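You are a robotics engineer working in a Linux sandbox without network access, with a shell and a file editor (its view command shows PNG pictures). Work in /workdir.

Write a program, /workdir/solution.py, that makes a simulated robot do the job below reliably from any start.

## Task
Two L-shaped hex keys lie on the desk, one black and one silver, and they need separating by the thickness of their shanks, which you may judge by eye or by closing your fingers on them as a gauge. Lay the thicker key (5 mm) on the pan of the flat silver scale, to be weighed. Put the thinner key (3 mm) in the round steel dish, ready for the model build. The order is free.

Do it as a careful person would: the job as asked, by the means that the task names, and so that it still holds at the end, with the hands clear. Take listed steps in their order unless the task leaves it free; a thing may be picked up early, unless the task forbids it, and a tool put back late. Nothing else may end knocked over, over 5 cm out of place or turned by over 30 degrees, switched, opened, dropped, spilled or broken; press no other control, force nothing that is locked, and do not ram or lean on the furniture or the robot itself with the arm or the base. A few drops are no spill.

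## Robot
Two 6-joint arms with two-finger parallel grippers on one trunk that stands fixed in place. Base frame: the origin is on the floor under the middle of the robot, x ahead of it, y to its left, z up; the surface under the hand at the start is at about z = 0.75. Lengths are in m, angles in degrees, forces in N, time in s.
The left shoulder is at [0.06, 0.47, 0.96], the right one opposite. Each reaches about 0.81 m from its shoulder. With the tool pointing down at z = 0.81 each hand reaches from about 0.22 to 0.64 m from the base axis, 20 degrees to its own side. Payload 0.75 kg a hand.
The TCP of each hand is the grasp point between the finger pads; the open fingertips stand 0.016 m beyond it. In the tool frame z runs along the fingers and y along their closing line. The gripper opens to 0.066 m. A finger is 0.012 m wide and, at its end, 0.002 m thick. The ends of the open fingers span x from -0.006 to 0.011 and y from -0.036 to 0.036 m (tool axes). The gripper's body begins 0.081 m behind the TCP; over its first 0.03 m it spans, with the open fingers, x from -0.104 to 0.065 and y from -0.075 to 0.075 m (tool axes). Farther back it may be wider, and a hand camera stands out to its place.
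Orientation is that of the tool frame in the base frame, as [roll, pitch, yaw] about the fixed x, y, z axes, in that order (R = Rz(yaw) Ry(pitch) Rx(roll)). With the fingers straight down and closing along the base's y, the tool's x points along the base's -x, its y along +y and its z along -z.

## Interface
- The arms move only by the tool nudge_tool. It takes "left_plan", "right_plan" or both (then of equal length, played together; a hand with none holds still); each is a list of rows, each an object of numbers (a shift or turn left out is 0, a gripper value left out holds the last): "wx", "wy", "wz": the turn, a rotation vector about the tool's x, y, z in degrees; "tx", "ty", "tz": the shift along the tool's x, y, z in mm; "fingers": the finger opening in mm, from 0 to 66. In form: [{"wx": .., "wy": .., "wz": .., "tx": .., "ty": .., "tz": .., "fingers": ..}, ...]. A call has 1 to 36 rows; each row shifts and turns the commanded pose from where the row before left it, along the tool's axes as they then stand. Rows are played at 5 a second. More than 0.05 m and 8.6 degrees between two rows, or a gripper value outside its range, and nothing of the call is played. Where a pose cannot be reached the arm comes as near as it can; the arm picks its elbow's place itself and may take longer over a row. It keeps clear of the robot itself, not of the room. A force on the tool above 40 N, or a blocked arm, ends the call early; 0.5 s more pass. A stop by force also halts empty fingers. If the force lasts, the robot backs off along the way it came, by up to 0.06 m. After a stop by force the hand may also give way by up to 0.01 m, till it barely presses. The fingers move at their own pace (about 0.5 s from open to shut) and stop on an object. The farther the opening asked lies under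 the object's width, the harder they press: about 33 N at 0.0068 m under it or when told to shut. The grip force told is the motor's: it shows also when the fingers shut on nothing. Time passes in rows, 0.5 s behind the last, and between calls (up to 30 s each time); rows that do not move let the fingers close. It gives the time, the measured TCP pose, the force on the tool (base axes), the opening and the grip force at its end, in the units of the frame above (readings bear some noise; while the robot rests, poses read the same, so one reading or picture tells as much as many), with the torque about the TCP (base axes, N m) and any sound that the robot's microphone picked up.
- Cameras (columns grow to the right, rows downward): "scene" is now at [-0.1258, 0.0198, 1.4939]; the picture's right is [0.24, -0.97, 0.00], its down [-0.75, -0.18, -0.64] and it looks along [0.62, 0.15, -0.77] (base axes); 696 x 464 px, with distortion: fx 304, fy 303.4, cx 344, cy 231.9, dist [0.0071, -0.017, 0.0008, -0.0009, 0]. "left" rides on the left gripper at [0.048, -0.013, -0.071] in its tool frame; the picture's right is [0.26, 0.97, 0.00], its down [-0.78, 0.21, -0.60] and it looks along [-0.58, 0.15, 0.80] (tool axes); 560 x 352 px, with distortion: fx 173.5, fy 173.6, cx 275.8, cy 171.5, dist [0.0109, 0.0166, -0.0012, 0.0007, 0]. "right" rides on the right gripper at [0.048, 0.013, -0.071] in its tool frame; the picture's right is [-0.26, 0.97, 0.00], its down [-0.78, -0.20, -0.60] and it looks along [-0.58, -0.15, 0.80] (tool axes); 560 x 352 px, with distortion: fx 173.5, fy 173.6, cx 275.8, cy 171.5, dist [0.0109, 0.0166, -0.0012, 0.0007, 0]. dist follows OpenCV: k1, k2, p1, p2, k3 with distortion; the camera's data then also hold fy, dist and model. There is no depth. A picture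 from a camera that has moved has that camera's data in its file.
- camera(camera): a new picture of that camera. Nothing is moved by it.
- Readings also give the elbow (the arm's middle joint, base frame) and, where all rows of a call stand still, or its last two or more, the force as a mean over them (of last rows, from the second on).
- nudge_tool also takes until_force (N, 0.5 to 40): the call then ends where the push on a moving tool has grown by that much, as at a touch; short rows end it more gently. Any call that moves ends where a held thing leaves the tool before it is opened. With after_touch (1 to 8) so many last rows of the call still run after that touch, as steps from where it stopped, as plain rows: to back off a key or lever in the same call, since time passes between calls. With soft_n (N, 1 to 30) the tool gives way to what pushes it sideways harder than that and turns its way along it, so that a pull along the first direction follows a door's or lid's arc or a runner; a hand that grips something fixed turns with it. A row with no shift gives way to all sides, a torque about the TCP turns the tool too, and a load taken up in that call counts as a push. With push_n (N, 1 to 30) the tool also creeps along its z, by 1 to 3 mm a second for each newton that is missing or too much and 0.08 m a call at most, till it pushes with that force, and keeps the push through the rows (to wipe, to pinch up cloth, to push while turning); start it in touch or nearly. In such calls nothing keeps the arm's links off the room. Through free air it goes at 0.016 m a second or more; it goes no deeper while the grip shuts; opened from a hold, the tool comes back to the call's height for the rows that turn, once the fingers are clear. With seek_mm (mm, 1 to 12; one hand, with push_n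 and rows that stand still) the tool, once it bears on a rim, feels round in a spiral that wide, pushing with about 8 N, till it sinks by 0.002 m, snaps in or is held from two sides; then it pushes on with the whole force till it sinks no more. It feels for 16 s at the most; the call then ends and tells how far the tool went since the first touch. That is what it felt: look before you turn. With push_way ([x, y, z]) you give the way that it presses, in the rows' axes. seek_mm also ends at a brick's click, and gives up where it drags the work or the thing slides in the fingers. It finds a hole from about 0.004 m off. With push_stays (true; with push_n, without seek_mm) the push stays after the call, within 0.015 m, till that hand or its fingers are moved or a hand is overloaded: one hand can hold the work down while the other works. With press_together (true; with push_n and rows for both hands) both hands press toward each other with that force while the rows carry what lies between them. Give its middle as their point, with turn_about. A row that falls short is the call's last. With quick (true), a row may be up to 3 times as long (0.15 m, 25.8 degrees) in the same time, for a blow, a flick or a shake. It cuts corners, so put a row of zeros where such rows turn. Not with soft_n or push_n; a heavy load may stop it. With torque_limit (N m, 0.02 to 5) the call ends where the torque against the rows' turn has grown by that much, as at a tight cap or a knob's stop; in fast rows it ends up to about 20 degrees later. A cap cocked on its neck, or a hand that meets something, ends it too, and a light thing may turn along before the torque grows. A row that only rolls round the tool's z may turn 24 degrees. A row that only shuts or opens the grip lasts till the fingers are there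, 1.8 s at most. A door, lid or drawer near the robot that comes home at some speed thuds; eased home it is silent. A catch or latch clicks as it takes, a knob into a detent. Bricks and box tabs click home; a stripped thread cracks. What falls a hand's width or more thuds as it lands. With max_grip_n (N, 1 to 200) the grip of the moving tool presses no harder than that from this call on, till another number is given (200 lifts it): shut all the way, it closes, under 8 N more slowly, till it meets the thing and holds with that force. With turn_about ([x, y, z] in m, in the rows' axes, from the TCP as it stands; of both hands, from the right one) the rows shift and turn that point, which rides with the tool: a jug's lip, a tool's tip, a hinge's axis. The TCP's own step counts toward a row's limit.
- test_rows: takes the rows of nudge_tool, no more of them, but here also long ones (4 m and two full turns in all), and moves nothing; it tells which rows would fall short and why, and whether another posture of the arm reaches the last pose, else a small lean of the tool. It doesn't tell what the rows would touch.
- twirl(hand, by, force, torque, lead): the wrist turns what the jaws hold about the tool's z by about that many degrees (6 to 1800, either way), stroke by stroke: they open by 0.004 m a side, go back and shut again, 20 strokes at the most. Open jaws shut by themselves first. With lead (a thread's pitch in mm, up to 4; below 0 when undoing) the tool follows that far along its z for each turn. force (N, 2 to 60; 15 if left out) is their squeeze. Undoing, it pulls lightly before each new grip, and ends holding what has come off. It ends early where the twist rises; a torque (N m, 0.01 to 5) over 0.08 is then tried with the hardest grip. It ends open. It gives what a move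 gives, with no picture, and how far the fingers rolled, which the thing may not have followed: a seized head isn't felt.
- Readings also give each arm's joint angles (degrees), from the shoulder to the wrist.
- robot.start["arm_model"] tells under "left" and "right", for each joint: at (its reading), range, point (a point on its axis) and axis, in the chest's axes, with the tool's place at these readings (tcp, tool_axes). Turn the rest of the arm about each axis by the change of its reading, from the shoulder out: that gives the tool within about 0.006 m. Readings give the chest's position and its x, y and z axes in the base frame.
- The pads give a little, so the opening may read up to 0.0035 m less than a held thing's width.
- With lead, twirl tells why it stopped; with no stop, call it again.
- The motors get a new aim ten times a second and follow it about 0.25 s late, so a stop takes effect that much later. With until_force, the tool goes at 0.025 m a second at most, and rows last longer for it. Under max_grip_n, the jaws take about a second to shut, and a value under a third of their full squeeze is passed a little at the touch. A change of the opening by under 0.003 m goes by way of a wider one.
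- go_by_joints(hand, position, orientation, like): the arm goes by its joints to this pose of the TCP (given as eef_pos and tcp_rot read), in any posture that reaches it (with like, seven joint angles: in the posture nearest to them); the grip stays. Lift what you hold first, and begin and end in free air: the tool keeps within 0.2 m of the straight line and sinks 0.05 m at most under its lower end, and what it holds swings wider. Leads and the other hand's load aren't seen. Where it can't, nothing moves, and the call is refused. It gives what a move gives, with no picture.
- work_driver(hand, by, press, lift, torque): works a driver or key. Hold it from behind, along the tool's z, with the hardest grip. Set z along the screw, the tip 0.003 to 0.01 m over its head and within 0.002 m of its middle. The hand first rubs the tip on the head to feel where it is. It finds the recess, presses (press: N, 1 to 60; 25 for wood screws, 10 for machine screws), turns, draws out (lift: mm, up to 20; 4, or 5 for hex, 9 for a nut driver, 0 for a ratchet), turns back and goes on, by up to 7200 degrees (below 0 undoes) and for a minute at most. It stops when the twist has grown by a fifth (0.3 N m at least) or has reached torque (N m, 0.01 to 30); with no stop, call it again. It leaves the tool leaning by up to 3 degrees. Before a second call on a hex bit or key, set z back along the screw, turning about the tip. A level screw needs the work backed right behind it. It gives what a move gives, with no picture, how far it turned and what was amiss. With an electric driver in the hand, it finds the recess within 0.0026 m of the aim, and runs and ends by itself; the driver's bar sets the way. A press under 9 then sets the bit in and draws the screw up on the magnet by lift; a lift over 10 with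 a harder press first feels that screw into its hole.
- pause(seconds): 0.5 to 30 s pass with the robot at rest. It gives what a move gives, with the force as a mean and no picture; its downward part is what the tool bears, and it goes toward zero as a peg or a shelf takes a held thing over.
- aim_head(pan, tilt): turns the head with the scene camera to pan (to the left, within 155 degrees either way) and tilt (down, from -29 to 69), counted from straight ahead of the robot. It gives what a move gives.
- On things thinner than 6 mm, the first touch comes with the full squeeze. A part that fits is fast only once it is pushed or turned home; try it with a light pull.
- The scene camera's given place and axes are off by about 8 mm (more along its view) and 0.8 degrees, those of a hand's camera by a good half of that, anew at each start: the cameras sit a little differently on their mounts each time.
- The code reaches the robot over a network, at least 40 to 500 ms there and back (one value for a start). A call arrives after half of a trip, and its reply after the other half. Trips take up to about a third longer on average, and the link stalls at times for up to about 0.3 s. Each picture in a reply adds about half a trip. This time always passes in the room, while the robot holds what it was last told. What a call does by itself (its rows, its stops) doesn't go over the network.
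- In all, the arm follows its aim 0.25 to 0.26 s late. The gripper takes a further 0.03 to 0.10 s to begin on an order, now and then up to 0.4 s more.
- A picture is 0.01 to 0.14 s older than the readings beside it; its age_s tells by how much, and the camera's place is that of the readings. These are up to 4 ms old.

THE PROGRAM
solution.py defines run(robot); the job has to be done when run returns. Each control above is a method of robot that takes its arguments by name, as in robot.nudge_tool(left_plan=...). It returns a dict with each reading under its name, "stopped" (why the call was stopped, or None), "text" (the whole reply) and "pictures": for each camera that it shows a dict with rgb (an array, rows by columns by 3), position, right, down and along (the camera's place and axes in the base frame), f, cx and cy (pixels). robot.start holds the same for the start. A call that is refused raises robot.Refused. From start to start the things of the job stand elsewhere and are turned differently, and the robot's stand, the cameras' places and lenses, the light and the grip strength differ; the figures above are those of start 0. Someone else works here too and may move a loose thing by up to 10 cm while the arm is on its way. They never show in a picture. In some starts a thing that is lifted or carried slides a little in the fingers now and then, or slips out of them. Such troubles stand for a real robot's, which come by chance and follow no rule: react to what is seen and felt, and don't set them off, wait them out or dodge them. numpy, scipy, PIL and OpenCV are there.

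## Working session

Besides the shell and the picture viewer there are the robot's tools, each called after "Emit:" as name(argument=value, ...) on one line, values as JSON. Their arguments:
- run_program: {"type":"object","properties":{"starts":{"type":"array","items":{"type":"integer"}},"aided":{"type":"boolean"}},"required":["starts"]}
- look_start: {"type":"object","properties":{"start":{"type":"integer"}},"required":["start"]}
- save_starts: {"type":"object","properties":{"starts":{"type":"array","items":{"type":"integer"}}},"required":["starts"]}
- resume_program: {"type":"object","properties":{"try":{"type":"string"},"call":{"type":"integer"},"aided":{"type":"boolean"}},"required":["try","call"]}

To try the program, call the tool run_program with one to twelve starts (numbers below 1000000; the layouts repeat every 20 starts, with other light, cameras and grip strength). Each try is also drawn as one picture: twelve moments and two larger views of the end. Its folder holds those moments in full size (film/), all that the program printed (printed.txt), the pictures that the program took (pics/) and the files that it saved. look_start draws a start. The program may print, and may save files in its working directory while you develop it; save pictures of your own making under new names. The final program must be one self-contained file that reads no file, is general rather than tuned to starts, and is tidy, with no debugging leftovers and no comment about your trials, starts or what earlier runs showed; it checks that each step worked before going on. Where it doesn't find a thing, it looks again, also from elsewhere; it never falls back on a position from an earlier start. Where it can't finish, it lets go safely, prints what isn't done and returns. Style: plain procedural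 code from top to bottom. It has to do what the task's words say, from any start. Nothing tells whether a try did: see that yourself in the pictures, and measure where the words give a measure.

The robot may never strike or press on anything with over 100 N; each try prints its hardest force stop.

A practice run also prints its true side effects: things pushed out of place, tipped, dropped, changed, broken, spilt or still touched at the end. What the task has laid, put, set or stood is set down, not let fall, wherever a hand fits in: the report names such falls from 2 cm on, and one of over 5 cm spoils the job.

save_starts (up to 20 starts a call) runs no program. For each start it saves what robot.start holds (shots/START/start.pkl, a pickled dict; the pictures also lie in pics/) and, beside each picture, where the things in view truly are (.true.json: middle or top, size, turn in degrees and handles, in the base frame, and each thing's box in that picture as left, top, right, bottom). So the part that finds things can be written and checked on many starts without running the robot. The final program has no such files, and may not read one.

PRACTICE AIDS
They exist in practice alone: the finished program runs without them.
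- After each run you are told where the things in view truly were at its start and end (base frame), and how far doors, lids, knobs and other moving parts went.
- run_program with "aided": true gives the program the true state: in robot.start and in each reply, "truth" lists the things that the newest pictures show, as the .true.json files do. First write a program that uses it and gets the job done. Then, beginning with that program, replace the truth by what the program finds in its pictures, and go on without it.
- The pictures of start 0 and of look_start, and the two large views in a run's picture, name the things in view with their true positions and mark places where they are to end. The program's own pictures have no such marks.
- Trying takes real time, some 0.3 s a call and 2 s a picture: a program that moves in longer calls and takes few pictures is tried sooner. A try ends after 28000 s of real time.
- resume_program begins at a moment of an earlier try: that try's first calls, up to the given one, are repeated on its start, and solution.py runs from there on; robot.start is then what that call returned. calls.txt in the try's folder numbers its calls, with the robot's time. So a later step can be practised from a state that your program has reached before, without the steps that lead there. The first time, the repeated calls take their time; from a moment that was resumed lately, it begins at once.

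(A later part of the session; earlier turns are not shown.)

View /workdir/dev/m.png

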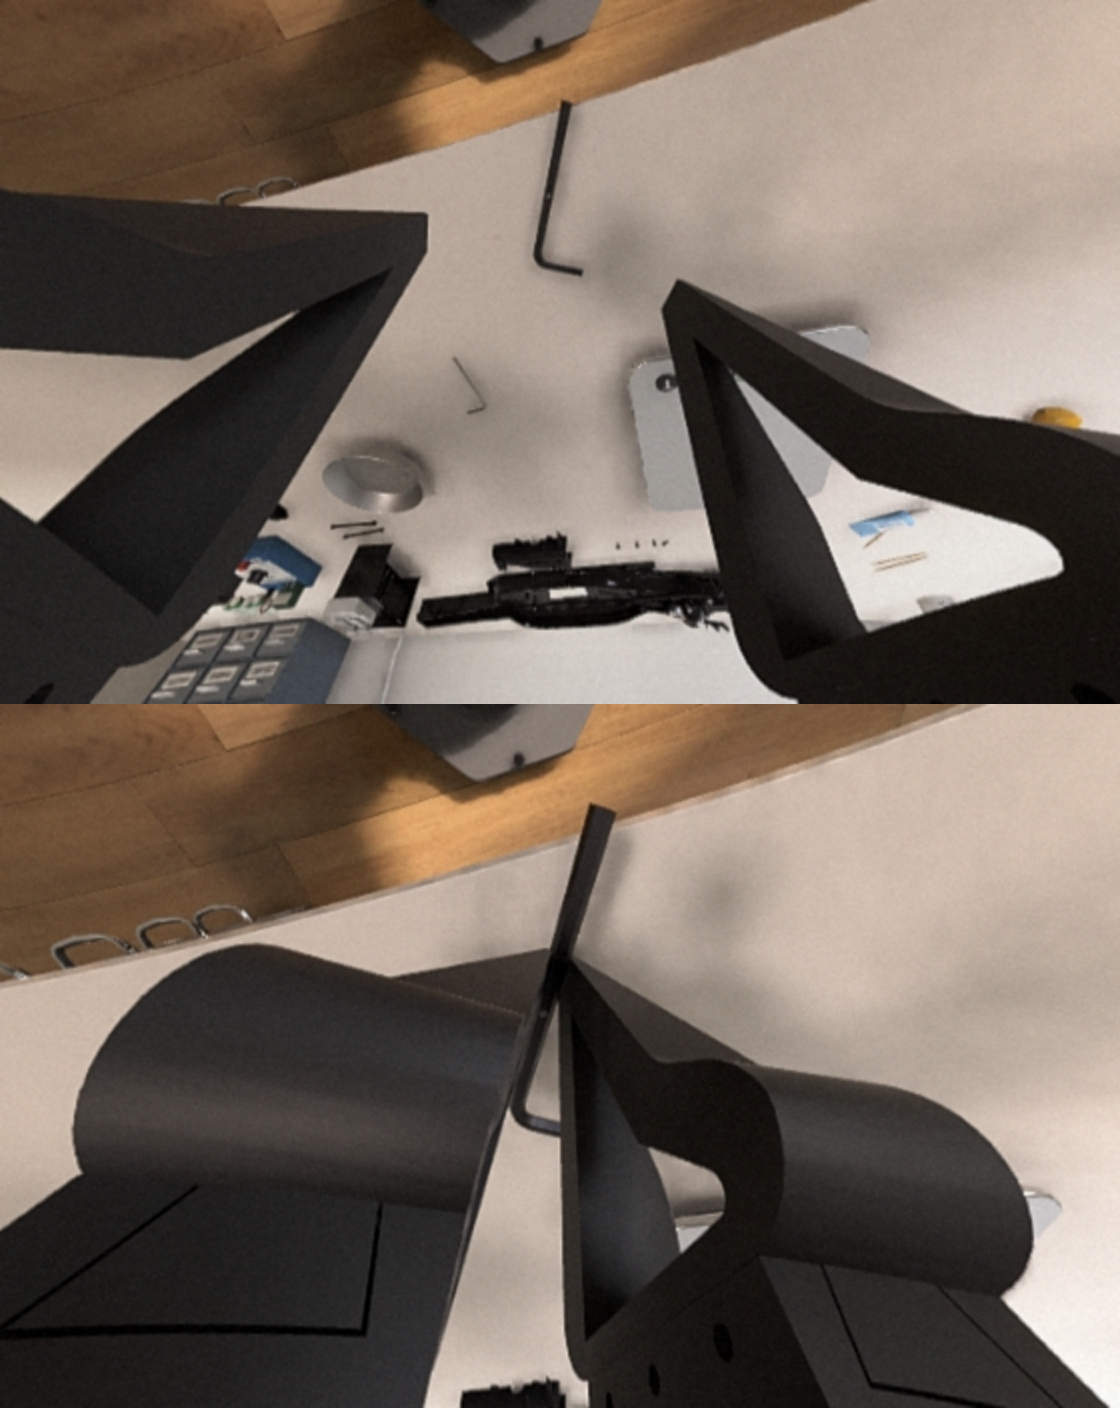

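```bash
cd /workdir; cat > solution.py <<'E'
import numpy as np, pickle, time
from scipy.spatial.transform import Rotation as Rot
SH={'left':np.array([0.06,0.47,0.96]),'right':np.array([0.06,-0.47,0.96])}
def wrap(a): return (a+180)%360-180
def frame(h,lean): return (Rot.from_rotvec([lean[1],-lean[0],0],degrees=True)*Rot.from_euler('z',h,degrees=True)).as_matrix()@np.diag([-1.,1,-1])
def azim(hand,p): return np.degrees(np.arctan2(*(p-SH[hand])[1::-1]))
def run(robot):
    log=[]
    r=robot.start; T={o['name']:o for o in r['truth']}
    cmd={}
    for h in SH: cmd[h]=np.array([*r[h+'_eef_pos'],0,0,0.])
    cR={h:Rot.from_euler('xyz',r[h+'_tcp_rot'],degrees=True).as_matrix() for h in SH}
    def plan(h,goal,f,n=None):
        a=cmd[h]; d=goal-a
        n=n or int(max(1,np.ceil(max(np.linalg.norm(d[:3])/0.03,(abs(d[3])+np.linalg.norm(d[4:]))/7.5))))
        rows=[]
        for i in range(1,n+1):
            s=a+d*i/n; R=frame(s[3],s[4:]); t=cR[h].T@d[:3]/n*1000; w=Rot.from_matrix(cR[h].T@R).as_rotvec(degrees=True); cR[h]=R
            rows.append(dict(zip(['tx','ty','tz','wx','wy','wz','fingers'],map(float,[*t,*w,f]))))
        cmd[h]=goal.copy(); return rows
    def go(h,p,head,lean=(0,0),f=66,tag=''):
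        rows=plan(h,np.array([*p,head,*lean]),f)
        for i in range(0,len(rows),34):
            r=robot.nudge_tool(**{h+'_plan':rows[i:i+34]+[{}]})
        log.append(('move',h,tag,cmd[h].copy(),{k:v for k,v in r.items() if k!='truth'}))
        print(tag,h,cmd[h].round(3),(np.array(r[h+'_eef_pos'])-cmd[h][:3]).round(4),r[h+'_tcp_rot'],r[h+'_wrist_force'],r[h+'_gripper_width'],r['stopped'])
        return r
    def pic(c,tag):
        r=robot.camera(camera=c); log.append(('pic',c,tag,r['pictures'][c],r['truth']))
        for o in r['truth']: T[o['name']]=o
    park={'left':np.array([0.30,0.42,1.0,0,0,0]),'right':np.array([0.30,-0.42,1.0,0,0,0])}
    r=robot.nudge_tool(left_plan=plan('left',park['left'],66,12),right_plan=plan('right',park['right'],66,12))
    r=robot.aim_head(pan=0,tilt=55); log.append(('move','head','park',None,r))
    pic('scene','park')
    for name,tgt in [('5 mm black hex key','parts scale pan'),('3 mm silver hex key','steel parts dish')]:
        k=T[name]; c=np.array(k['centre']); t=np.array(T[tgt].get('top',T[tgt].get('centre')))
        h=min(SH,key=lambda h:np.linalg.norm((t-SH[h])[:2])+np.linalg.norm((c-SH[h])[:2]))
        def lean_for(p):
            d=(np.array(p)-SH[h])[:2]; rr=np.linalg.norm(d)
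            L=0
            while L<40:
                w=np.array([rr-0.2*np.sin(np.radians(L)),p[2]+0.2*np.cos(np.radians(L))-0.96])
                if np.linalg.norm(w)<0.585: break
                L+=1
            return d/rr*L
        a=azim(h,c); head=a+(k['yaw']-a+90)%180-90
        p=[c[0],c[1],0.75+0.016+0.14]; go(h,p,a,lean_for(p),tag='high'); pic(h,name+' high')
        k=T[name]; c=np.array(k['centre'])
        for z,f in [(0.06,66),(0.02,26)]:
            p=[c[0],c[1],0.766+z]; go(h,p,head,lean_for(p),f,tag=f'key{z}'); pic(h,name+f' {z}')
        p[2]=0.766+0.09; go(h,p,head,lean_for(p),0,tag='up')
        a=azim(h,t); 
        for z,dh in [(0.10,0),(0.045,80)]:
            p=[t[0],t[1],0.766+z+0.008]; go(h,p,a+dh*(1 if h=='left' else -1),lean_for(p),0,tag=f'tgt{z}'); pic(h,tgt+f' {z}')
        p[2]=0.92; go(h,p,a,lean_for(p),66,tag='up'); pic(h,tgt+' open')
        go(h,park[h][:3],0,tag='park')
    pickle.dump(log,open('log.pkl','wb'))
E
```

```text
(no output)
```

Emit:
run_program(starts=[0,1,5,10], aided=true)

```text
start 0: the program ran to its end; ended at 48 s after 31 calls; force stops 0; side effects: none; picture: runs/003_start0/film.png
truly, at the start (base frame, m): 5 mm black hex key middle [0.356, 0.022, 0.752], turned -27.0 degrees; parts scale pan top [0.608, 0.12, 0.768], turned -90.0 degrees; 3 mm silver hex key middle [0.486, -0.108, 0.751], turned -175.0 degrees; steel parts dish middle [0.584, -0.245, 0.76], turned -78.0 degrees; parts scale tare button middle [0.504, 0.065, 0.769], slid to -0.0 (shut 0.0, open 0.002); parts scale middle [0.59, 0.12, 0.759], turned -90.0 degrees; hub carrier middle [0.618, -0.414, 0.766], turned -70.0 degrees; drive shaft middle [0.678, -0.34, 0.753], turned -94.0 degrees
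truly, at the end (base frame, m): 5 mm black hex key middle [0.412, 0.016, 0.752], turned -28.0 degrees; parts scale pan top [0.608, 0.12, 0.768], turned -90.0 degrees; 3 mm silver hex key middle [0.486, -0.108, 0.751], turned -175.0 degrees; steel parts dish middle [0.584, -0.245, 0.76], turned -78.0 degrees; hub carrier middle [0.618, -0.414, 0.766], turned -70.0 degrees; hub carrier middle [0.617, -0.462, 0.766], turned -120.0 degrees; model shock absorber middle [0.617, -0.515, 0.757], turned -90.0 degrees; model shock absorber middle [0.616, -0.55, 0.757], turned -90.0 degrees; small screwdriver middle [0.686, 0.364, 0.758], turned 7.0 degrees; instruction sheet middle [0.435, 0.75, 0.75], its own corners [[0.323, 0.813, 0.75], [0.338, 0.665, 0.75], [0.547, 0.687, 0.75], [0.532, 0.834, 0.75]], 100% lying open
truly, parts that move: parts scale tare button slides from 0 (shut) to 2 (open) mm: -0 at the start, -0 to -0 on the way, -0 at the end; right suspension arm turns from 0 (shut) to 22 (open) degrees: -0 at the start, -0 to -0 on the way, -0 at the end; crown gear turns from 0 (shut) to 360 (open) degrees: -0 at the start, -0 to -0 on the way, -0 at the end; left suspension arm turns from 0 (shut) to 22 (open) degrees: -0 at the start, -0 to -0 on the way, -0 at the end; pinion shaft turns from 0 (shut) to 360 (open) degrees: -0 at the start, -0 to -0 on the way, -0 at the end; tester switch slides from 0 (shut) to 10 (open) mm: 0 at the start, 0 to 0 on the way, 0 at the end; tester knob turns from 0 (shut) to 135 (open) degrees: 45 at the start, 45 to 45 on the way, 45 at the end; shock absorber rod slides from 0 (shut) to 11 (open) mm: -0 at the start, -0 to -0 on the way, -0 at the end
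high left [ 3.5600e-01  2.2000e-02  9.0600e-01 -5.6547e+01  0.0000e+00 -0.0000e+00] [0.0013 0.002  0.0045] [179.9, 0.2, 123.9] [-14.3, 20.8, -3.9] 0.066 None
key0.06 left [ 3.56e-01  2.20e-02  8.26e-01 -2.70e+01  0.00e+00 -0.00e+00] [ 0.0026 -0.0013  0.0083] [-179.6, 0.8, 152.7] [3.4, -4.8, 5.5] 0.066 None
key0.02 left [ 3.56e-01  2.20e-02  7.86e-01 -2.70e+01  0.00e+00 -0.00e+00] [ 0.0029 -0.0025  0.0082] [-179.5, 0.7, 153.1] [4.4, -5.9, 5.1] 0.026 None
up left [ 3.56e-01  2.20e-02  8.56e-01 -2.70e+01  0.00e+00 -0.00e+00] [-0.0036  0.0043 -0.0194] [179.0, -1.6, 153.1] [-1.3, 3.0, -9.5] 0.0 None
tgt0.1 left [  0.608   0.12    0.874 -32.566  18.541 -11.842] [-0.0023 -0.0007  0.003 ] [-179.4, 22.0, 147.6] [-26.9, 17.1, -2.6] 0.0 None
tgt0.045 left [  0.608   0.12    0.819  47.434  16.855 -10.765] [-0.0012 -0.0018  0.0024] [-160.3, 2.8, -132.2] [-26.8, 17.6, 1.3] 0.0 None
up left [  0.608   0.12    0.92  -32.566  21.069 -13.457] [-0.0031  0.0003 -0.0238] [-179.4, 22.7, 147.6] [25.6, -16.9, -0.8] 0.066 None
park left [0.3  0.42 1.   0.   0.   0.  ] [ 0.0025 -0.0002 -0.003 ] [-178.8, -0.4, 179.8] [13.9, -3.3, 1.4] 0.066 None
high right [ 0.486 -0.108  0.906 40.357  0.     0.   ] [-0.0012  0.0001  0.0029] [179.8, 0.2, -140.2] [-18.8, -16.4, -2.8] 0.066 None
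key0.06 right [ 0.486 -0.108  0.826  5.     0.     0.   ] [0.0015 0.0035 0.0071] [179.5, 0.4, -174.7] [3.0, 2.0, 4.6] 0.066 None
key0.02 right [ 0.486 -0.108  0.786  5.     0.     0.   ] [0.0016 0.0034 0.0079] [179.4, 0.5, -174.9] [2.9, 3.2, 4.5] 0.026 None
up right [ 0.486 -0.108  0.856  5.     0.     0.   ] [-0.0044 -0.0029 -0.0219] [-178.6, -1.9, -174.9] [2.2, 1.7, -7.9] 0.0 None
tgt0.1 right [ 0.584 -0.245  0.874 23.238  0.     0.   ] [-0.0019  0.0022  0.0034] [179.8, 0.1, -156.9] [-17.3, -7.9, 0.2] 0.0 None
tgt0.045 right [  0.584  -0.245   0.819 -56.762   0.      0.   ] [0.0006 0.0018 0.0038] [179.9, -0.3, 123.3] [-1.9, 0.2, 3.5] 0.0 None
up right [ 0.584 -0.245  0.92  23.238  2.757  1.184] [-0.0027  0.0004 -0.0226] [179.5, 0.6, -156.8] [-1.5, -0.6, -8.9] 0.066 None
park right [ 0.3  -0.42  1.    0.    0.    0.  ] [ 0.0043  0.0022 -0.0026] [179.6, -0.4, -179.7] [13.6, 4.4, 0.5] 0.066 None

start 1: the program ran to its end; ended at 50 s after 31 calls; force stops 0; side effects: none; picture: runs/003_start1/film.png
truly, at the start (base frame, m): 5 mm black hex key middle [0.246, 0.159, 0.752], turned -133.0 degrees; parts scale pan top [0.508, 0.17, 0.768], turned -90.0 degrees; 3 mm silver hex key middle [0.392, -0.078, 0.751], turned 28.0 degrees; steel parts dish middle [0.494, -0.142, 0.76], turned -75.0 degrees; parts scale tare button middle [0.404, 0.115, 0.769], slid to -0.0 (shut 0.0, open 0.002); parts scale middle [0.49, 0.17, 0.759], turned -90.0 degrees; small screwdriver middle [0.585, 0.414, 0.758], turned 7.0 degrees
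truly, at the end (base frame, m): 5 mm black hex key middle [0.246, 0.159, 0.752], turned -133.0 degrees; parts scale pan top [0.508, 0.17, 0.768], turned -90.0 degrees; 3 mm silver hex key middle [0.392, -0.078, 0.751], turned 28.0 degrees; steel parts dish middle [0.494, -0.142, 0.76], turned -75.0 degrees; wheel nut middle [0.515, -0.365, 0.78], turned -70.0 degrees; hub carrier middle [0.517, -0.411, 0.766], turned -120.0 degrees; hub carrier middle [0.518, -0.364, 0.766], turned -70.0 degrees; model shock absorber middle [0.517, -0.465, 0.757], turned -90.0 degrees; model shock absorber middle [0.517, -0.5, 0.757], turned -90.0 degrees; shock absorber rod middle [0.542, -0.465, 0.757], slid to -0.0 (shut 0.0, open 0.011); small screwdriver middle [0.585, 0.414, 0.758], turned 7.0 degrees; shock absorber rod middle [0.542, -0.5, 0.757], slid to -0.0 (shut 0.0, open 0.011); tester switch middle [0.59, -0.44, 0.78], slid to 0.0 (shut 0.0, open 0.01); tester knob middle [0.62, -0.445, 0.782], turned to 45.0 degrees (shut 0.0, open 135.0); drive shaft middle [0.578, -0.29, 0.753], turned -94.0 degrees; parts scale middle [0.49, 0.17, 0.759], turned -90.0 degrees
truly, parts that move: parts scale tare button slides from 0 (shut) to 2 (open) mm: -0 at the start, -0 to -0 on the way, -0 at the end; tester knob turns from 0 (shut) to 135 (open) degrees: 45 at the start, 45 to 45 on the way, 45 at the end; tester switch slides from 0 (shut) to 10 (open) mm: 0 at the start, 0 to 0 on the way, 0 at the end; shock absorber rod slides from 0 (shut) to 11 (open) mm: -0 at the start, -0 to -0 on the way, -0 at the end; right suspension arm turns from 0 (shut) to 22 (open) degrees: -0 at the start, -0 to -0 on the way, -0 at the end
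high left [  0.246   0.159   0.906 -59.118   0.     -0.   ] [-0.0008  0.0035  0.0009] [179.8, 0.3, 121.2] [-6.8, 12.9, 0.0] 0.0661 None
key0.06 left [   0.246    0.159    0.826 -133.       0.      -0.   ] [ 0.0031 -0.0027  0.0071] [178.8, 0.1, 47.1] [1.4, -2.2, 5.7] 0.0661 None
key0.02 left [   0.246    0.159    0.786 -133.       0.      -0.   ] [ 0.0037 -0.0039  0.007 ] [179.1, 0.0, 47.0] [2.2, -3.2, 5.6] 0.0259 None
up left [   0.246    0.159    0.856 -133.       0.      -0.   ] [-0.0024  0.0055 -0.0091] [-178.8, -0.4, 46.9] [-0.8, 1.2, -10.6] 0.0 None
tgt0.1 left [  0.508   0.17    0.874 -33.808   0.     -0.   ] [-0.0016 -0.0008  0.0019] [-179.7, 0.1, 145.7] [-22.8, 15.0, -1.6] 0.0 None
tgt0.045 left [ 0.508  0.17   0.819 46.192  0.    -0.   ] [ 0.0014 -0.0025  0.0064] [-179.4, -0.2, -134.0] [4.8, -3.1, 4.8] 0.0 None
up left [  0.508   0.17    0.92  -33.808   0.     -0.   ] [-0.0035  0.001  -0.0214] [-179.7, -2.4, 146.5] [-3.2, 2.0, -9.6] 0.0658 None
park left [0.3  0.42 1.   0.   0.   0.  ] [ 0.0018 -0.0005 -0.0007] [-179.4, -0.2, -179.9] [13.9, -4.4, 2.4] 0.0658 None
high right [ 0.392 -0.078  0.906 49.737  0.     0.   ] [ 0.     -0.0004  0.0028] [179.7, 0.5, -130.6] [-13.3, -16.0, -2.6] 0.0661 None
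key0.06 right [ 0.392 -0.078  0.826 28.     0.     0.   ] [0.0014 0.004  0.008 ] [179.5, 0.7, -152.1] [2.9, 2.5, 6.1] 0.0661 None
key0.02 right [ 0.392 -0.078  0.786 28.     0.     0.   ] [0.0014 0.0041 0.0086] [179.5, 0.8, -152.1] [2.3, 2.1, 5.8] 0.0259 None
up right [ 0.392 -0.078  0.856 28.     0.     0.   ] [-0.0047 -0.0022 -0.0161] [-179.7, -1.8, -152.1] [0.3, 0.4, -7.8] 0.0 None
tgt0.1 right [ 0.494 -0.142  0.874 37.081  0.     0.   ] [-0.0018  0.0017  0.0008] [179.6, 0.4, -143.0] [-18.3, -13.4, -2.7] 0.0 None
tgt0.045 right [  0.494  -0.142   0.819 -42.919   0.      0.   ] [0.     0.004  0.0078] [179.2, -0.5, 137.4] [3.2, 1.4, 5.2] 0.0 None
up right [ 0.494 -0.142  0.92  37.081  0.     0.   ] [-0.003  -0.0004 -0.0197] [179.7, -2.0, -143.2] [10.7, 7.0, -4.6] 0.0655 None
park right [ 0.3  -0.42  1.    0.    0.    0.  ] [ 0.0008 -0.0005 -0.0026] [179.2, -0.4, -179.8] [11.9, 4.0, 0.8] 0.0655 None

start 5: the program ran to its end; ended at 47 s after 31 calls; force stops 0; side effects: none; picture: runs/003_start5/film.png
truly, at the start (base frame, m): 5 mm black hex key middle [0.411, 0.042, 0.752], turned 50.0 degrees; parts scale pan top [0.608, 0.07, 0.768], turned -90.0 degrees; 3 mm silver hex key middle [0.462, -0.268, 0.751], turned 165.0 degrees; steel parts dish middle [0.475, -0.126, 0.76], turned -140.0 degrees; parts scale tare button middle [0.504, 0.015, 0.769], slid to -0.0 (shut 0.0, open 0.002); parts scale middle [0.59, 0.07, 0.759], turned -90.0 degrees; small screwdriver middle [0.685, 0.314, 0.758], turned 7.0 degrees
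truly, at the end (base frame, m): 5 mm black hex key middle [0.411, 0.042, 0.752], turned 50.0 degrees; parts scale pan top [0.608, 0.07, 0.768], turned -90.0 degrees; 3 mm silver hex key middle [0.462, -0.268, 0.751], turned 165.0 degrees; steel parts dish middle [0.475, -0.126, 0.76], turned -140.0 degrees; instruction sheet middle [0.435, 0.7, 0.75], its own corners [[0.323, 0.763, 0.75], [0.338, 0.615, 0.75], [0.547, 0.637, 0.75], [0.532, 0.784, 0.75]], 100% lying open; hub carrier middle [0.618, -0.464, 0.766], turned -70.0 degrees; hub carrier middle [0.617, -0.512, 0.766], turned -120.0 degrees; model shock absorber middle [0.616, -0.565, 0.757], turned -90.0 degrees; steel washer middle [0.503, -0.126, 0.755], turned -140.0 degrees; model shock absorber middle [0.616, -0.6, 0.757], turned -90.0 degrees; small screwdriver middle [0.685, 0.314, 0.758], turned 7.0 degrees; drive shaft middle [0.678, -0.39, 0.753], turned -94.0 degrees
truly, parts that move: parts scale tare button slides from 0 (shut) to 2 (open) mm: -0 at the start, -0 to -0 on the way, -0 at the end; shock absorber rod slides from 0 (shut) to 11 (open) mm: -0 at the start, -0 to -0 on the way, -0 at the end; right suspension arm turns from 0 (shut) to 22 (open) degrees: -0 at the start, -0 to -0 on the way, -0 at the end; crown gear turns from 0 (shut) to 360 (open) degrees: -0 at the start, -0 to -0 on the way, -0 at the end; left suspension arm turns from 0 (shut) to 22 (open) degrees: -0 at the start, -0 to -0 on the way, -0 at the end; tester switch slides from 0 (shut) to 10 (open) mm: 0 at the start, 0 to 0 on the way, 0 at the end
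high left [ 4.1100e-01  4.2000e-02  9.0600e-01 -5.0645e+01  0.0000e+00 -0.0000e+00] [-0.0009  0.0013  0.0039] [-179.8, 0.7, 129.6] [-16.7, 21.2, -4.2] 0.0659 None
key0.06 left [ 4.11e-01  4.20e-02  8.26e-01 -1.30e+02  0.00e+00 -0.00e+00] [ 0.0021 -0.0014  0.0078] [179.0, 0.1, 50.2] [2.1, -3.2, 5.2] 0.0659 None
key0.02 left [ 4.11e-01  4.20e-02  7.86e-01 -1.30e+02  0.00e+00 -0.00e+00] [ 0.0018 -0.0027  0.0087] [179.3, 0.2, 50.2] [0.7, -0.2, 5.3] 0.026 None
up left [ 4.11e-01  4.20e-02  8.56e-01 -1.30e+02  0.00e+00 -0.00e+00] [-0.0039  0.0054 -0.0206] [-178.0, -0.3, 50.2] [0.2, -0.9, -8.1] 0.0 None
tgt0.1 left [  0.608   0.07    0.874 -36.127  24.231 -17.687] [-0.0013 -0.0013  0.0045] [-179.8, 30.2, 143.6] [-26.1, 18.4, -1.0] 0.0 None
tgt0.045 left [  0.608   0.07    0.819  43.873  23.424 -17.098] [-0.0002 -0.0019  0.0064] [-150.9, 4.6, -134.9] [-16.2, 10.7, 3.2] 0.0 None
up left [  0.608   0.07    0.92  -36.127  26.655 -19.456] [-0.004   0.001  -0.0271] [-179.4, 30.4, 144.3] [-1.1, 0.1, -8.0] 0.0659 None
park left [0.3  0.42 1.   0.   0.   0.  ] [ 0.0017 -0.0009 -0.0036] [-178.8, -0.2, -179.9] [13.0, -4.2, 1.2] 0.0659 None
high right [ 0.462 -0.268  0.906 26.679  0.     0.   ] [-0.0024 -0.0014  0.003 ] [179.7, 0.3, -153.8] [-14.3, -8.1, -1.2] 0.0659 None
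key0.06 right [  0.462  -0.268   0.826 -15.      0.      0.   ] [0.0015 0.0018 0.0071] [179.6, 0.2, 165.3] [-0.5, 0.4, 6.6] 0.0659 None
key0.02 right [  0.462  -0.268   0.786 -15.      0.      0.   ] [0.0018 0.0018 0.0067] [179.3, 0.4, 164.9] [1.6, -0.3, 6.7] 0.026 None
up right [  0.462  -0.268   0.856 -15.      0.      0.   ] [-0.0056 -0.0016 -0.0147] [-178.9, -1.6, 164.8] [0.2, 0.0, -8.5] 0.0 None
tgt0.1 right [ 0.475 -0.126  0.874 39.656  0.     0.   ] [-0.0004 -0.0009  0.0029] [179.9, 0.1, -140.9] [-18.1, -16.4, -1.6] 0.0 None
tgt0.045 right [  0.475  -0.126   0.819 -40.344   0.      0.   ] [0.0015 0.0014 0.0049] [179.5, 0.0, 139.9] [5.6, 4.6, 4.4] 0.0 None
up right [ 0.475 -0.126  0.92  39.656  0.     0.   ] [-0.0022 -0.0009 -0.016 ] [179.9, -2.1, -140.4] [-3.9, -2.9, -7.7] 0.0659 None
park right [ 0.3  -0.42  1.    0.    0.    0.  ] [ 0.0022  0.0016 -0.0001] [179.7, -0.4, -179.8] [11.9, 3.9, 0.9] 0.0659 None

start 10: the program ran to its end; ended at 47 s after 31 calls; force stops 0; side effects: none; picture: runs/003_start10/film.png
truly, at the start (base frame, m): 5 mm black hex key middle [0.326, -0.023, 0.752], turned -90.0 degrees; parts scale pan top [0.479, -0.239, 0.768], turned -135.0 degrees; 3 mm silver hex key middle [0.257, -0.279, 0.751], turned -51.0 degrees; steel parts dish middle [0.262, -0.432, 0.76], turned -179.0 degrees; parts scale tare button middle [0.367, -0.204, 0.769], slid to -0.0 (shut 0.0, open 0.002); steel washer middle [0.288, -0.429, 0.755], turned -139.0 degrees; steel washer middle [0.285, -0.45, 0.755], turned -179.0 degrees; parts scale middle [0.467, -0.226, 0.759], turned -135.0 degrees; gearbox cover middle [0.429, -0.544, 0.761], turned 131.0 degrees; small screwdriver middle [0.707, -0.121, 0.758], turned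 -38.0 degrees; drive shaft middle [0.204, -0.614, 0.753], turned -139.0 degrees; drive shaft middle [0.219, -0.629, 0.753], turned -129.0 degrees; right suspension arm middle [0.645, -0.476, 0.779], turned to -0.0 degrees (shut 0.0, open 22.0); model rear wing middle [0.276, -0.7, 0.781], turned -51.0 degrees
truly, at the end (base frame, m): 5 mm black hex key middle [0.283, -0.107, 0.752], turned -83.0 degrees; parts scale pan top [0.479, -0.239, 0.768], turned -135.0 degrees; 3 mm silver hex key middle [0.257, -0.279, 0.751], turned -51.0 degrees; steel parts dish middle [0.262, -0.432, 0.76], turned -179.0 degrees; steel washer middle [0.288, -0.429, 0.755], turned -139.0 degrees; steel washer middle [0.285, -0.45, 0.755], turned -179.0 degrees; gearbox cover middle [0.429, -0.544, 0.761], turned 131.0 degrees; drive shaft middle [0.204, -0.614, 0.753], turned -139.0 degrees; parts scale tare button middle [0.367, -0.204, 0.769], slid to -0.0 (shut 0.0, open 0.002); drive shaft middle [0.219, -0.629, 0.753], turned -129.0 degrees; model rear wing middle [0.276, -0.7, 0.781], turned -51.0 degrees; parts scale middle [0.467, -0.226, 0.759], turned -135.0 degrees; right suspension arm middle [0.645, -0.476, 0.779], turned to -0.0 degrees (shut 0.0, open 22.0); model car chassis middle [0.546, -0.646, 0.766], turned 136.0 degrees; nine volt battery middle [0.17, -0.776, 0.778], turned -135.0 degrees; servo tester middle [0.132, -0.761, 0.763], turned -135.0 degrees
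truly, parts that move: parts scale tare button slides from 0 (shut) to 2 (open) mm: -0 at the start, -0 to -0 on the way, -0 at the end; right suspension arm turns from 0 (shut) to 22 (open) degrees: -0 at the start, -0 to -0 on the way, -0 at the end; crown gear turns from 0 (shut) to 360 (open) degrees: -0 at the start, -0 to -0 on the way, -0 at the end; left suspension arm turns from 0 (shut) to 22 (open) degrees: -0 at the start, -0 to -0 on the way, -0 at the end; shock absorber rod slides from 0 (shut) to 11 (open) mm: -0 at the start, -0 to -0 on the way, -0 at the end
high right [ 3.2600e-01 -2.3000e-02  9.0600e-01  5.9244e+01  0.0000e+00  0.0000e+00] [ 0.0019 -0.0026 -0.0028] [-179.6, -0.4, -121.1] [-10.9, -18.6, -3.3] 0.066 None
key0.06 right [ 3.26e-01 -2.30e-02  8.26e-01  9.00e+01  0.00e+00  0.00e+00] [ 0.003  -0.0001  0.0025] [-179.6, 0.1, -90.3] [2.2, 3.7, 4.5] 0.066 None
key0.02 right [ 3.26e-01 -2.30e-02  7.86e-01  9.00e+01  0.00e+00  0.00e+00] [0.0032 0.0005 0.0017] [-179.5, 0.2, -90.2] [2.3, 4.0, 5.2] 0.0259 None
up right [ 3.26e-01 -2.30e-02  8.56e-01  9.00e+01  0.00e+00  0.00e+00] [-0.0005 -0.0073 -0.0226] [179.2, -2.4, -90.3] [-0.4, -2.0, -8.4] 0.0 None
tgt0.1 right [ 0.479 -0.239  0.874 28.869  0.     0.   ] [-0.0038 -0.0002 -0.0173] [179.9, -2.1, -150.6] [1.3, 1.3, -7.7] 0.0 None
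tgt0.045 right [  0.479  -0.239   0.819 -51.131   0.      0.   ] [0.0015 0.0017 0.0039] [179.7, 0.1, 128.9] [3.4, 2.5, 5.8] 0.0 None
up right [ 0.479 -0.239  0.92  28.869  0.     0.   ] [-0.0022 -0.0016 -0.0182] [-179.9, -2.4, -151.6] [-1.3, -0.4, -8.4] 0.0658 None
park right [ 0.3  -0.42  1.    0.    0.    0.  ] [ 0.0029  0.0015 -0.003 ] [179.8, -0.3, -179.8] [11.1, 4.2, 2.1] 0.0658 None
high right [ 0.257 -0.279  0.906 44.114  0.     0.   ] [0.0016 0.0004 0.0041] [-179.9, 0.9, -136.4] [2.6, -0.4, 6.0] 0.0658 None
key0.06 right [  0.257  -0.279   0.826 129.      0.      0.   ] [0.0033 0.002  0.0027] [-179.4, -0.1, -51.2] [1.0, 2.6, 6.7] 0.0658 None
key0.02 right [  0.257  -0.279   0.786 129.      0.      0.   ] [0.0029 0.0023 0.0026] [-179.5, -0.1, -51.1] [1.9, 2.4, 6.1] 0.0259 None
up right [  0.257  -0.279   0.856 129.      0.      0.   ] [-0.0019 -0.005  -0.0077] [178.9, -0.7, -51.2] [0.0, -1.7, -10.3] 0.0 None
tgt0.1 right [ 0.262 -0.432  0.874 10.654  0.     0.   ] [ 0.0013  0.0023 -0.0027] [179.8, -0.1, -169.3] [9.3, 3.2, -4.7] 0.0 None
tgt0.045 right [  0.262  -0.432   0.819 -69.346   0.      0.   ] [0.003  0.0011 0.0009] [179.1, 0.0, 110.4] [2.2, -1.0, 7.6] 0.0 None
up right [ 0.262 -0.432  0.92  10.654  0.     0.   ] [-0.0034  0.0006 -0.006 ] [179.7, -0.8, -169.7] [-0.1, 1.2, -9.3] 0.0658 None
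park right [ 0.3  -0.42  1.    0.    0.    0.  ] [-0.0023 -0.0007 -0.0023] [179.8, 0.1, 179.9] [-9.3, -3.3, -6.7] 0.0658 None
```

```bash
cd /workdir/dev; cat > sheet.py <<'E'
import pickle,sys,cv2,numpy as np
def sheet(ims,cols,name='/workdir/dev/m.png'):
    h=max(i.shape[0] for i in ims); w=max(i.shape[1] for i in ims)
    ims=[cv2.copyMakeBorder(i if i.ndim==3 else cv2.cvtColor(i,cv2.COLOR_GRAY2BGR),0,h-i.shape[0],0,w-i.shape[1],0) for i in ims]
    while len(ims)%cols: ims.append(ims[0]*0)
    cv2.imwrite(name,np.vstack([np.hstack(ims[k:k+cols]) for k in range(0,len(ims),cols)]))
if __name__=='__main__':
    log=pickle.load(open(f'/workdir/runs/{sys.argv[1]}/log.pkl','rb'))
    sheet([e[3]['rgb'][...,::-1] for e in log if e[0]=='pic' and e[1]!='scene'],3)
E
python3 sheet.py 003_start5
```

```text
(no output)
```

View /workdir/dev/m.png

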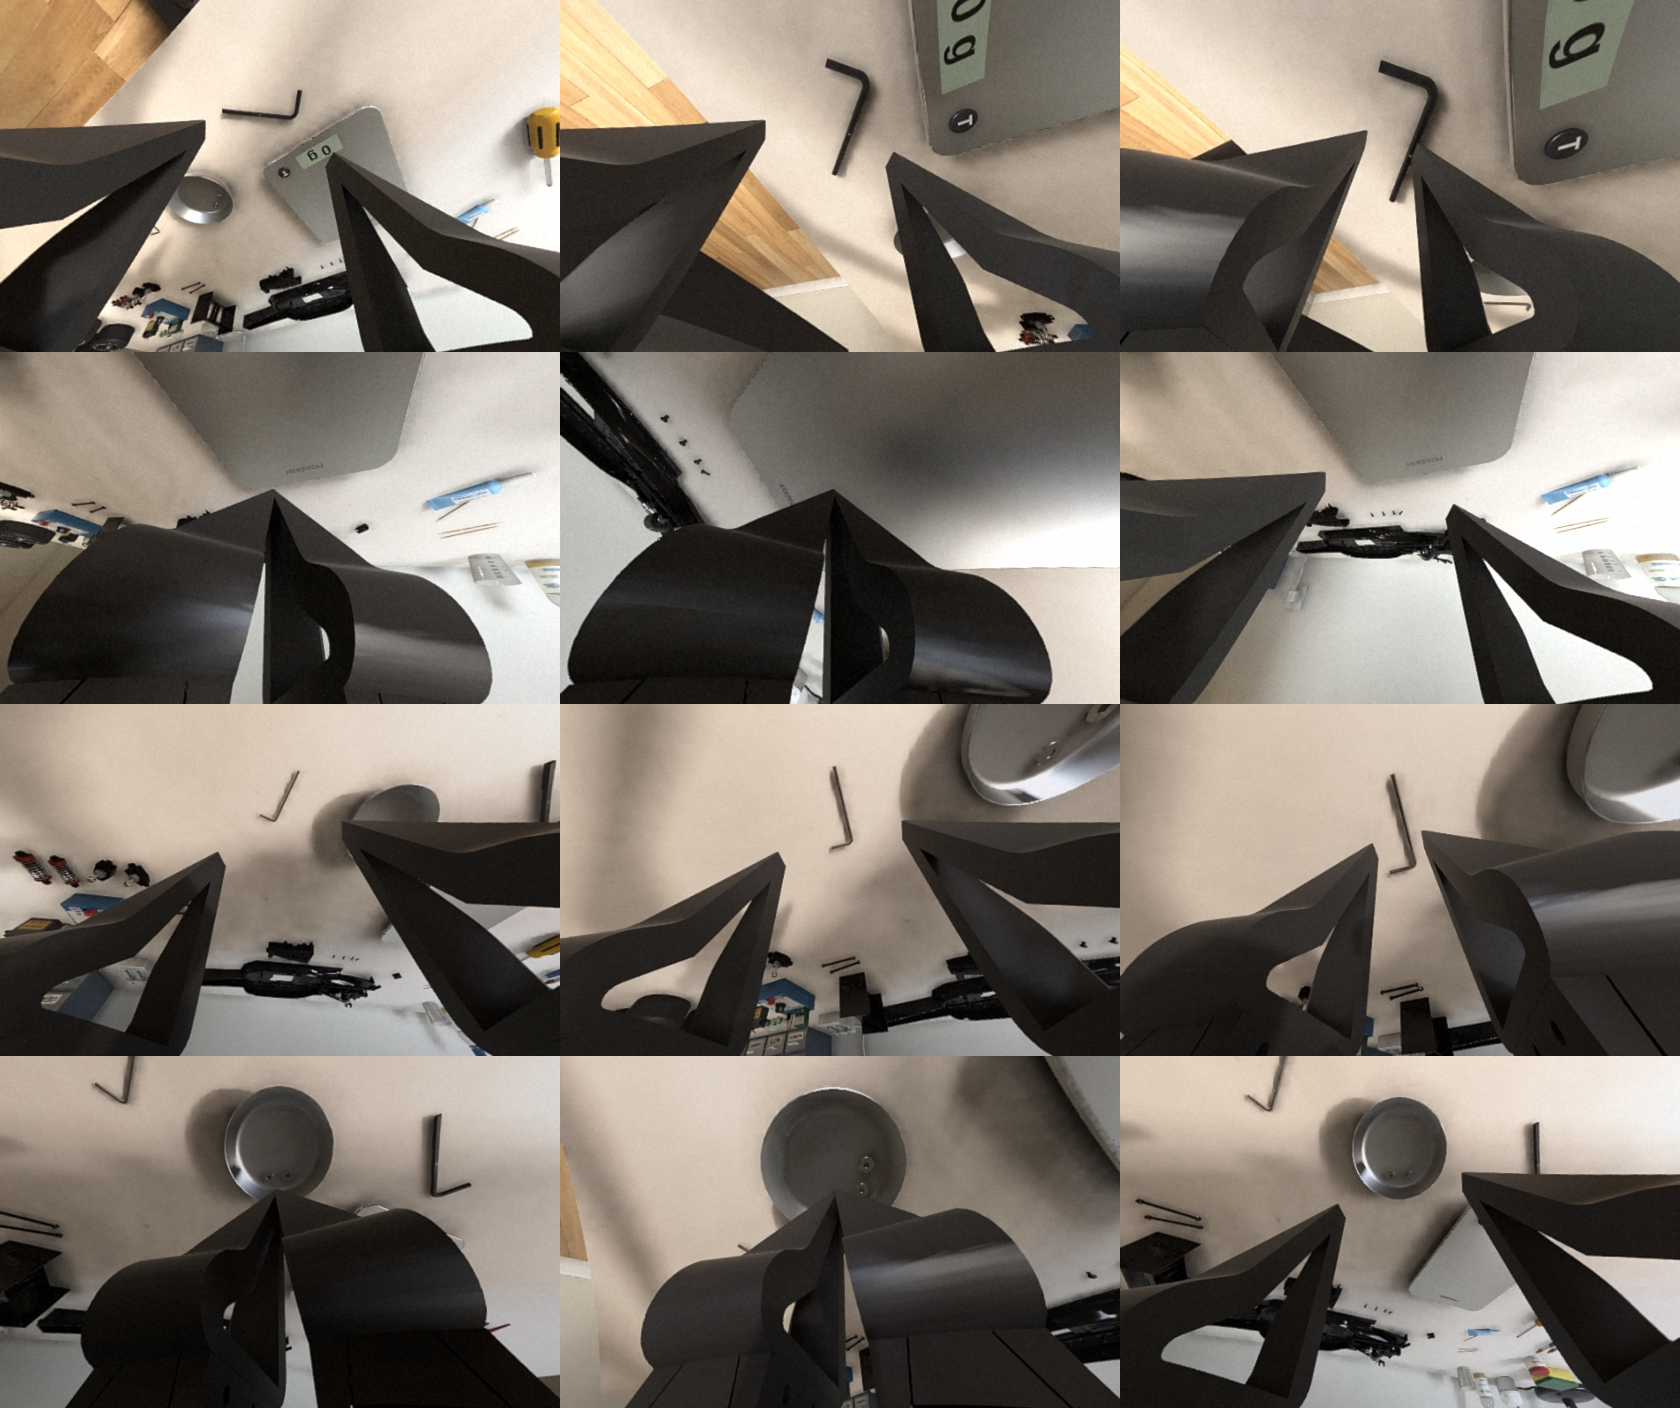

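```bash
cd /workdir; sed -i '/^        print(tag,h,cmd/d' solution.py; sed -i "s/^    pic('scene','park')/    pic('scene','park'); robot.aim_head(pan=-12,tilt=48); pic('scene','park2')/" solution.py; cp solution.py dev/collect.py; grep -n "park" solution.py
```

```text
30:    park={'left':np.array([0.30,0.42,1.0,0,0,0]),'right':np.array([0.30,-0.42,1.0,0,0,0])}
31:    r=robot.nudge_tool(left_plan=plan('left',park['left'],66,12),right_plan=plan('right',park['right'],66,12))
32:    r=robot.aim_head(pan=0,tilt=55); log.append(('move','head','park',None,r))
33:    pic('scene','park'); robot.aim_head(pan=-12,tilt=48); pic('scene','park2')
55:        go(h,park[h][:3],0,tag='park')
```

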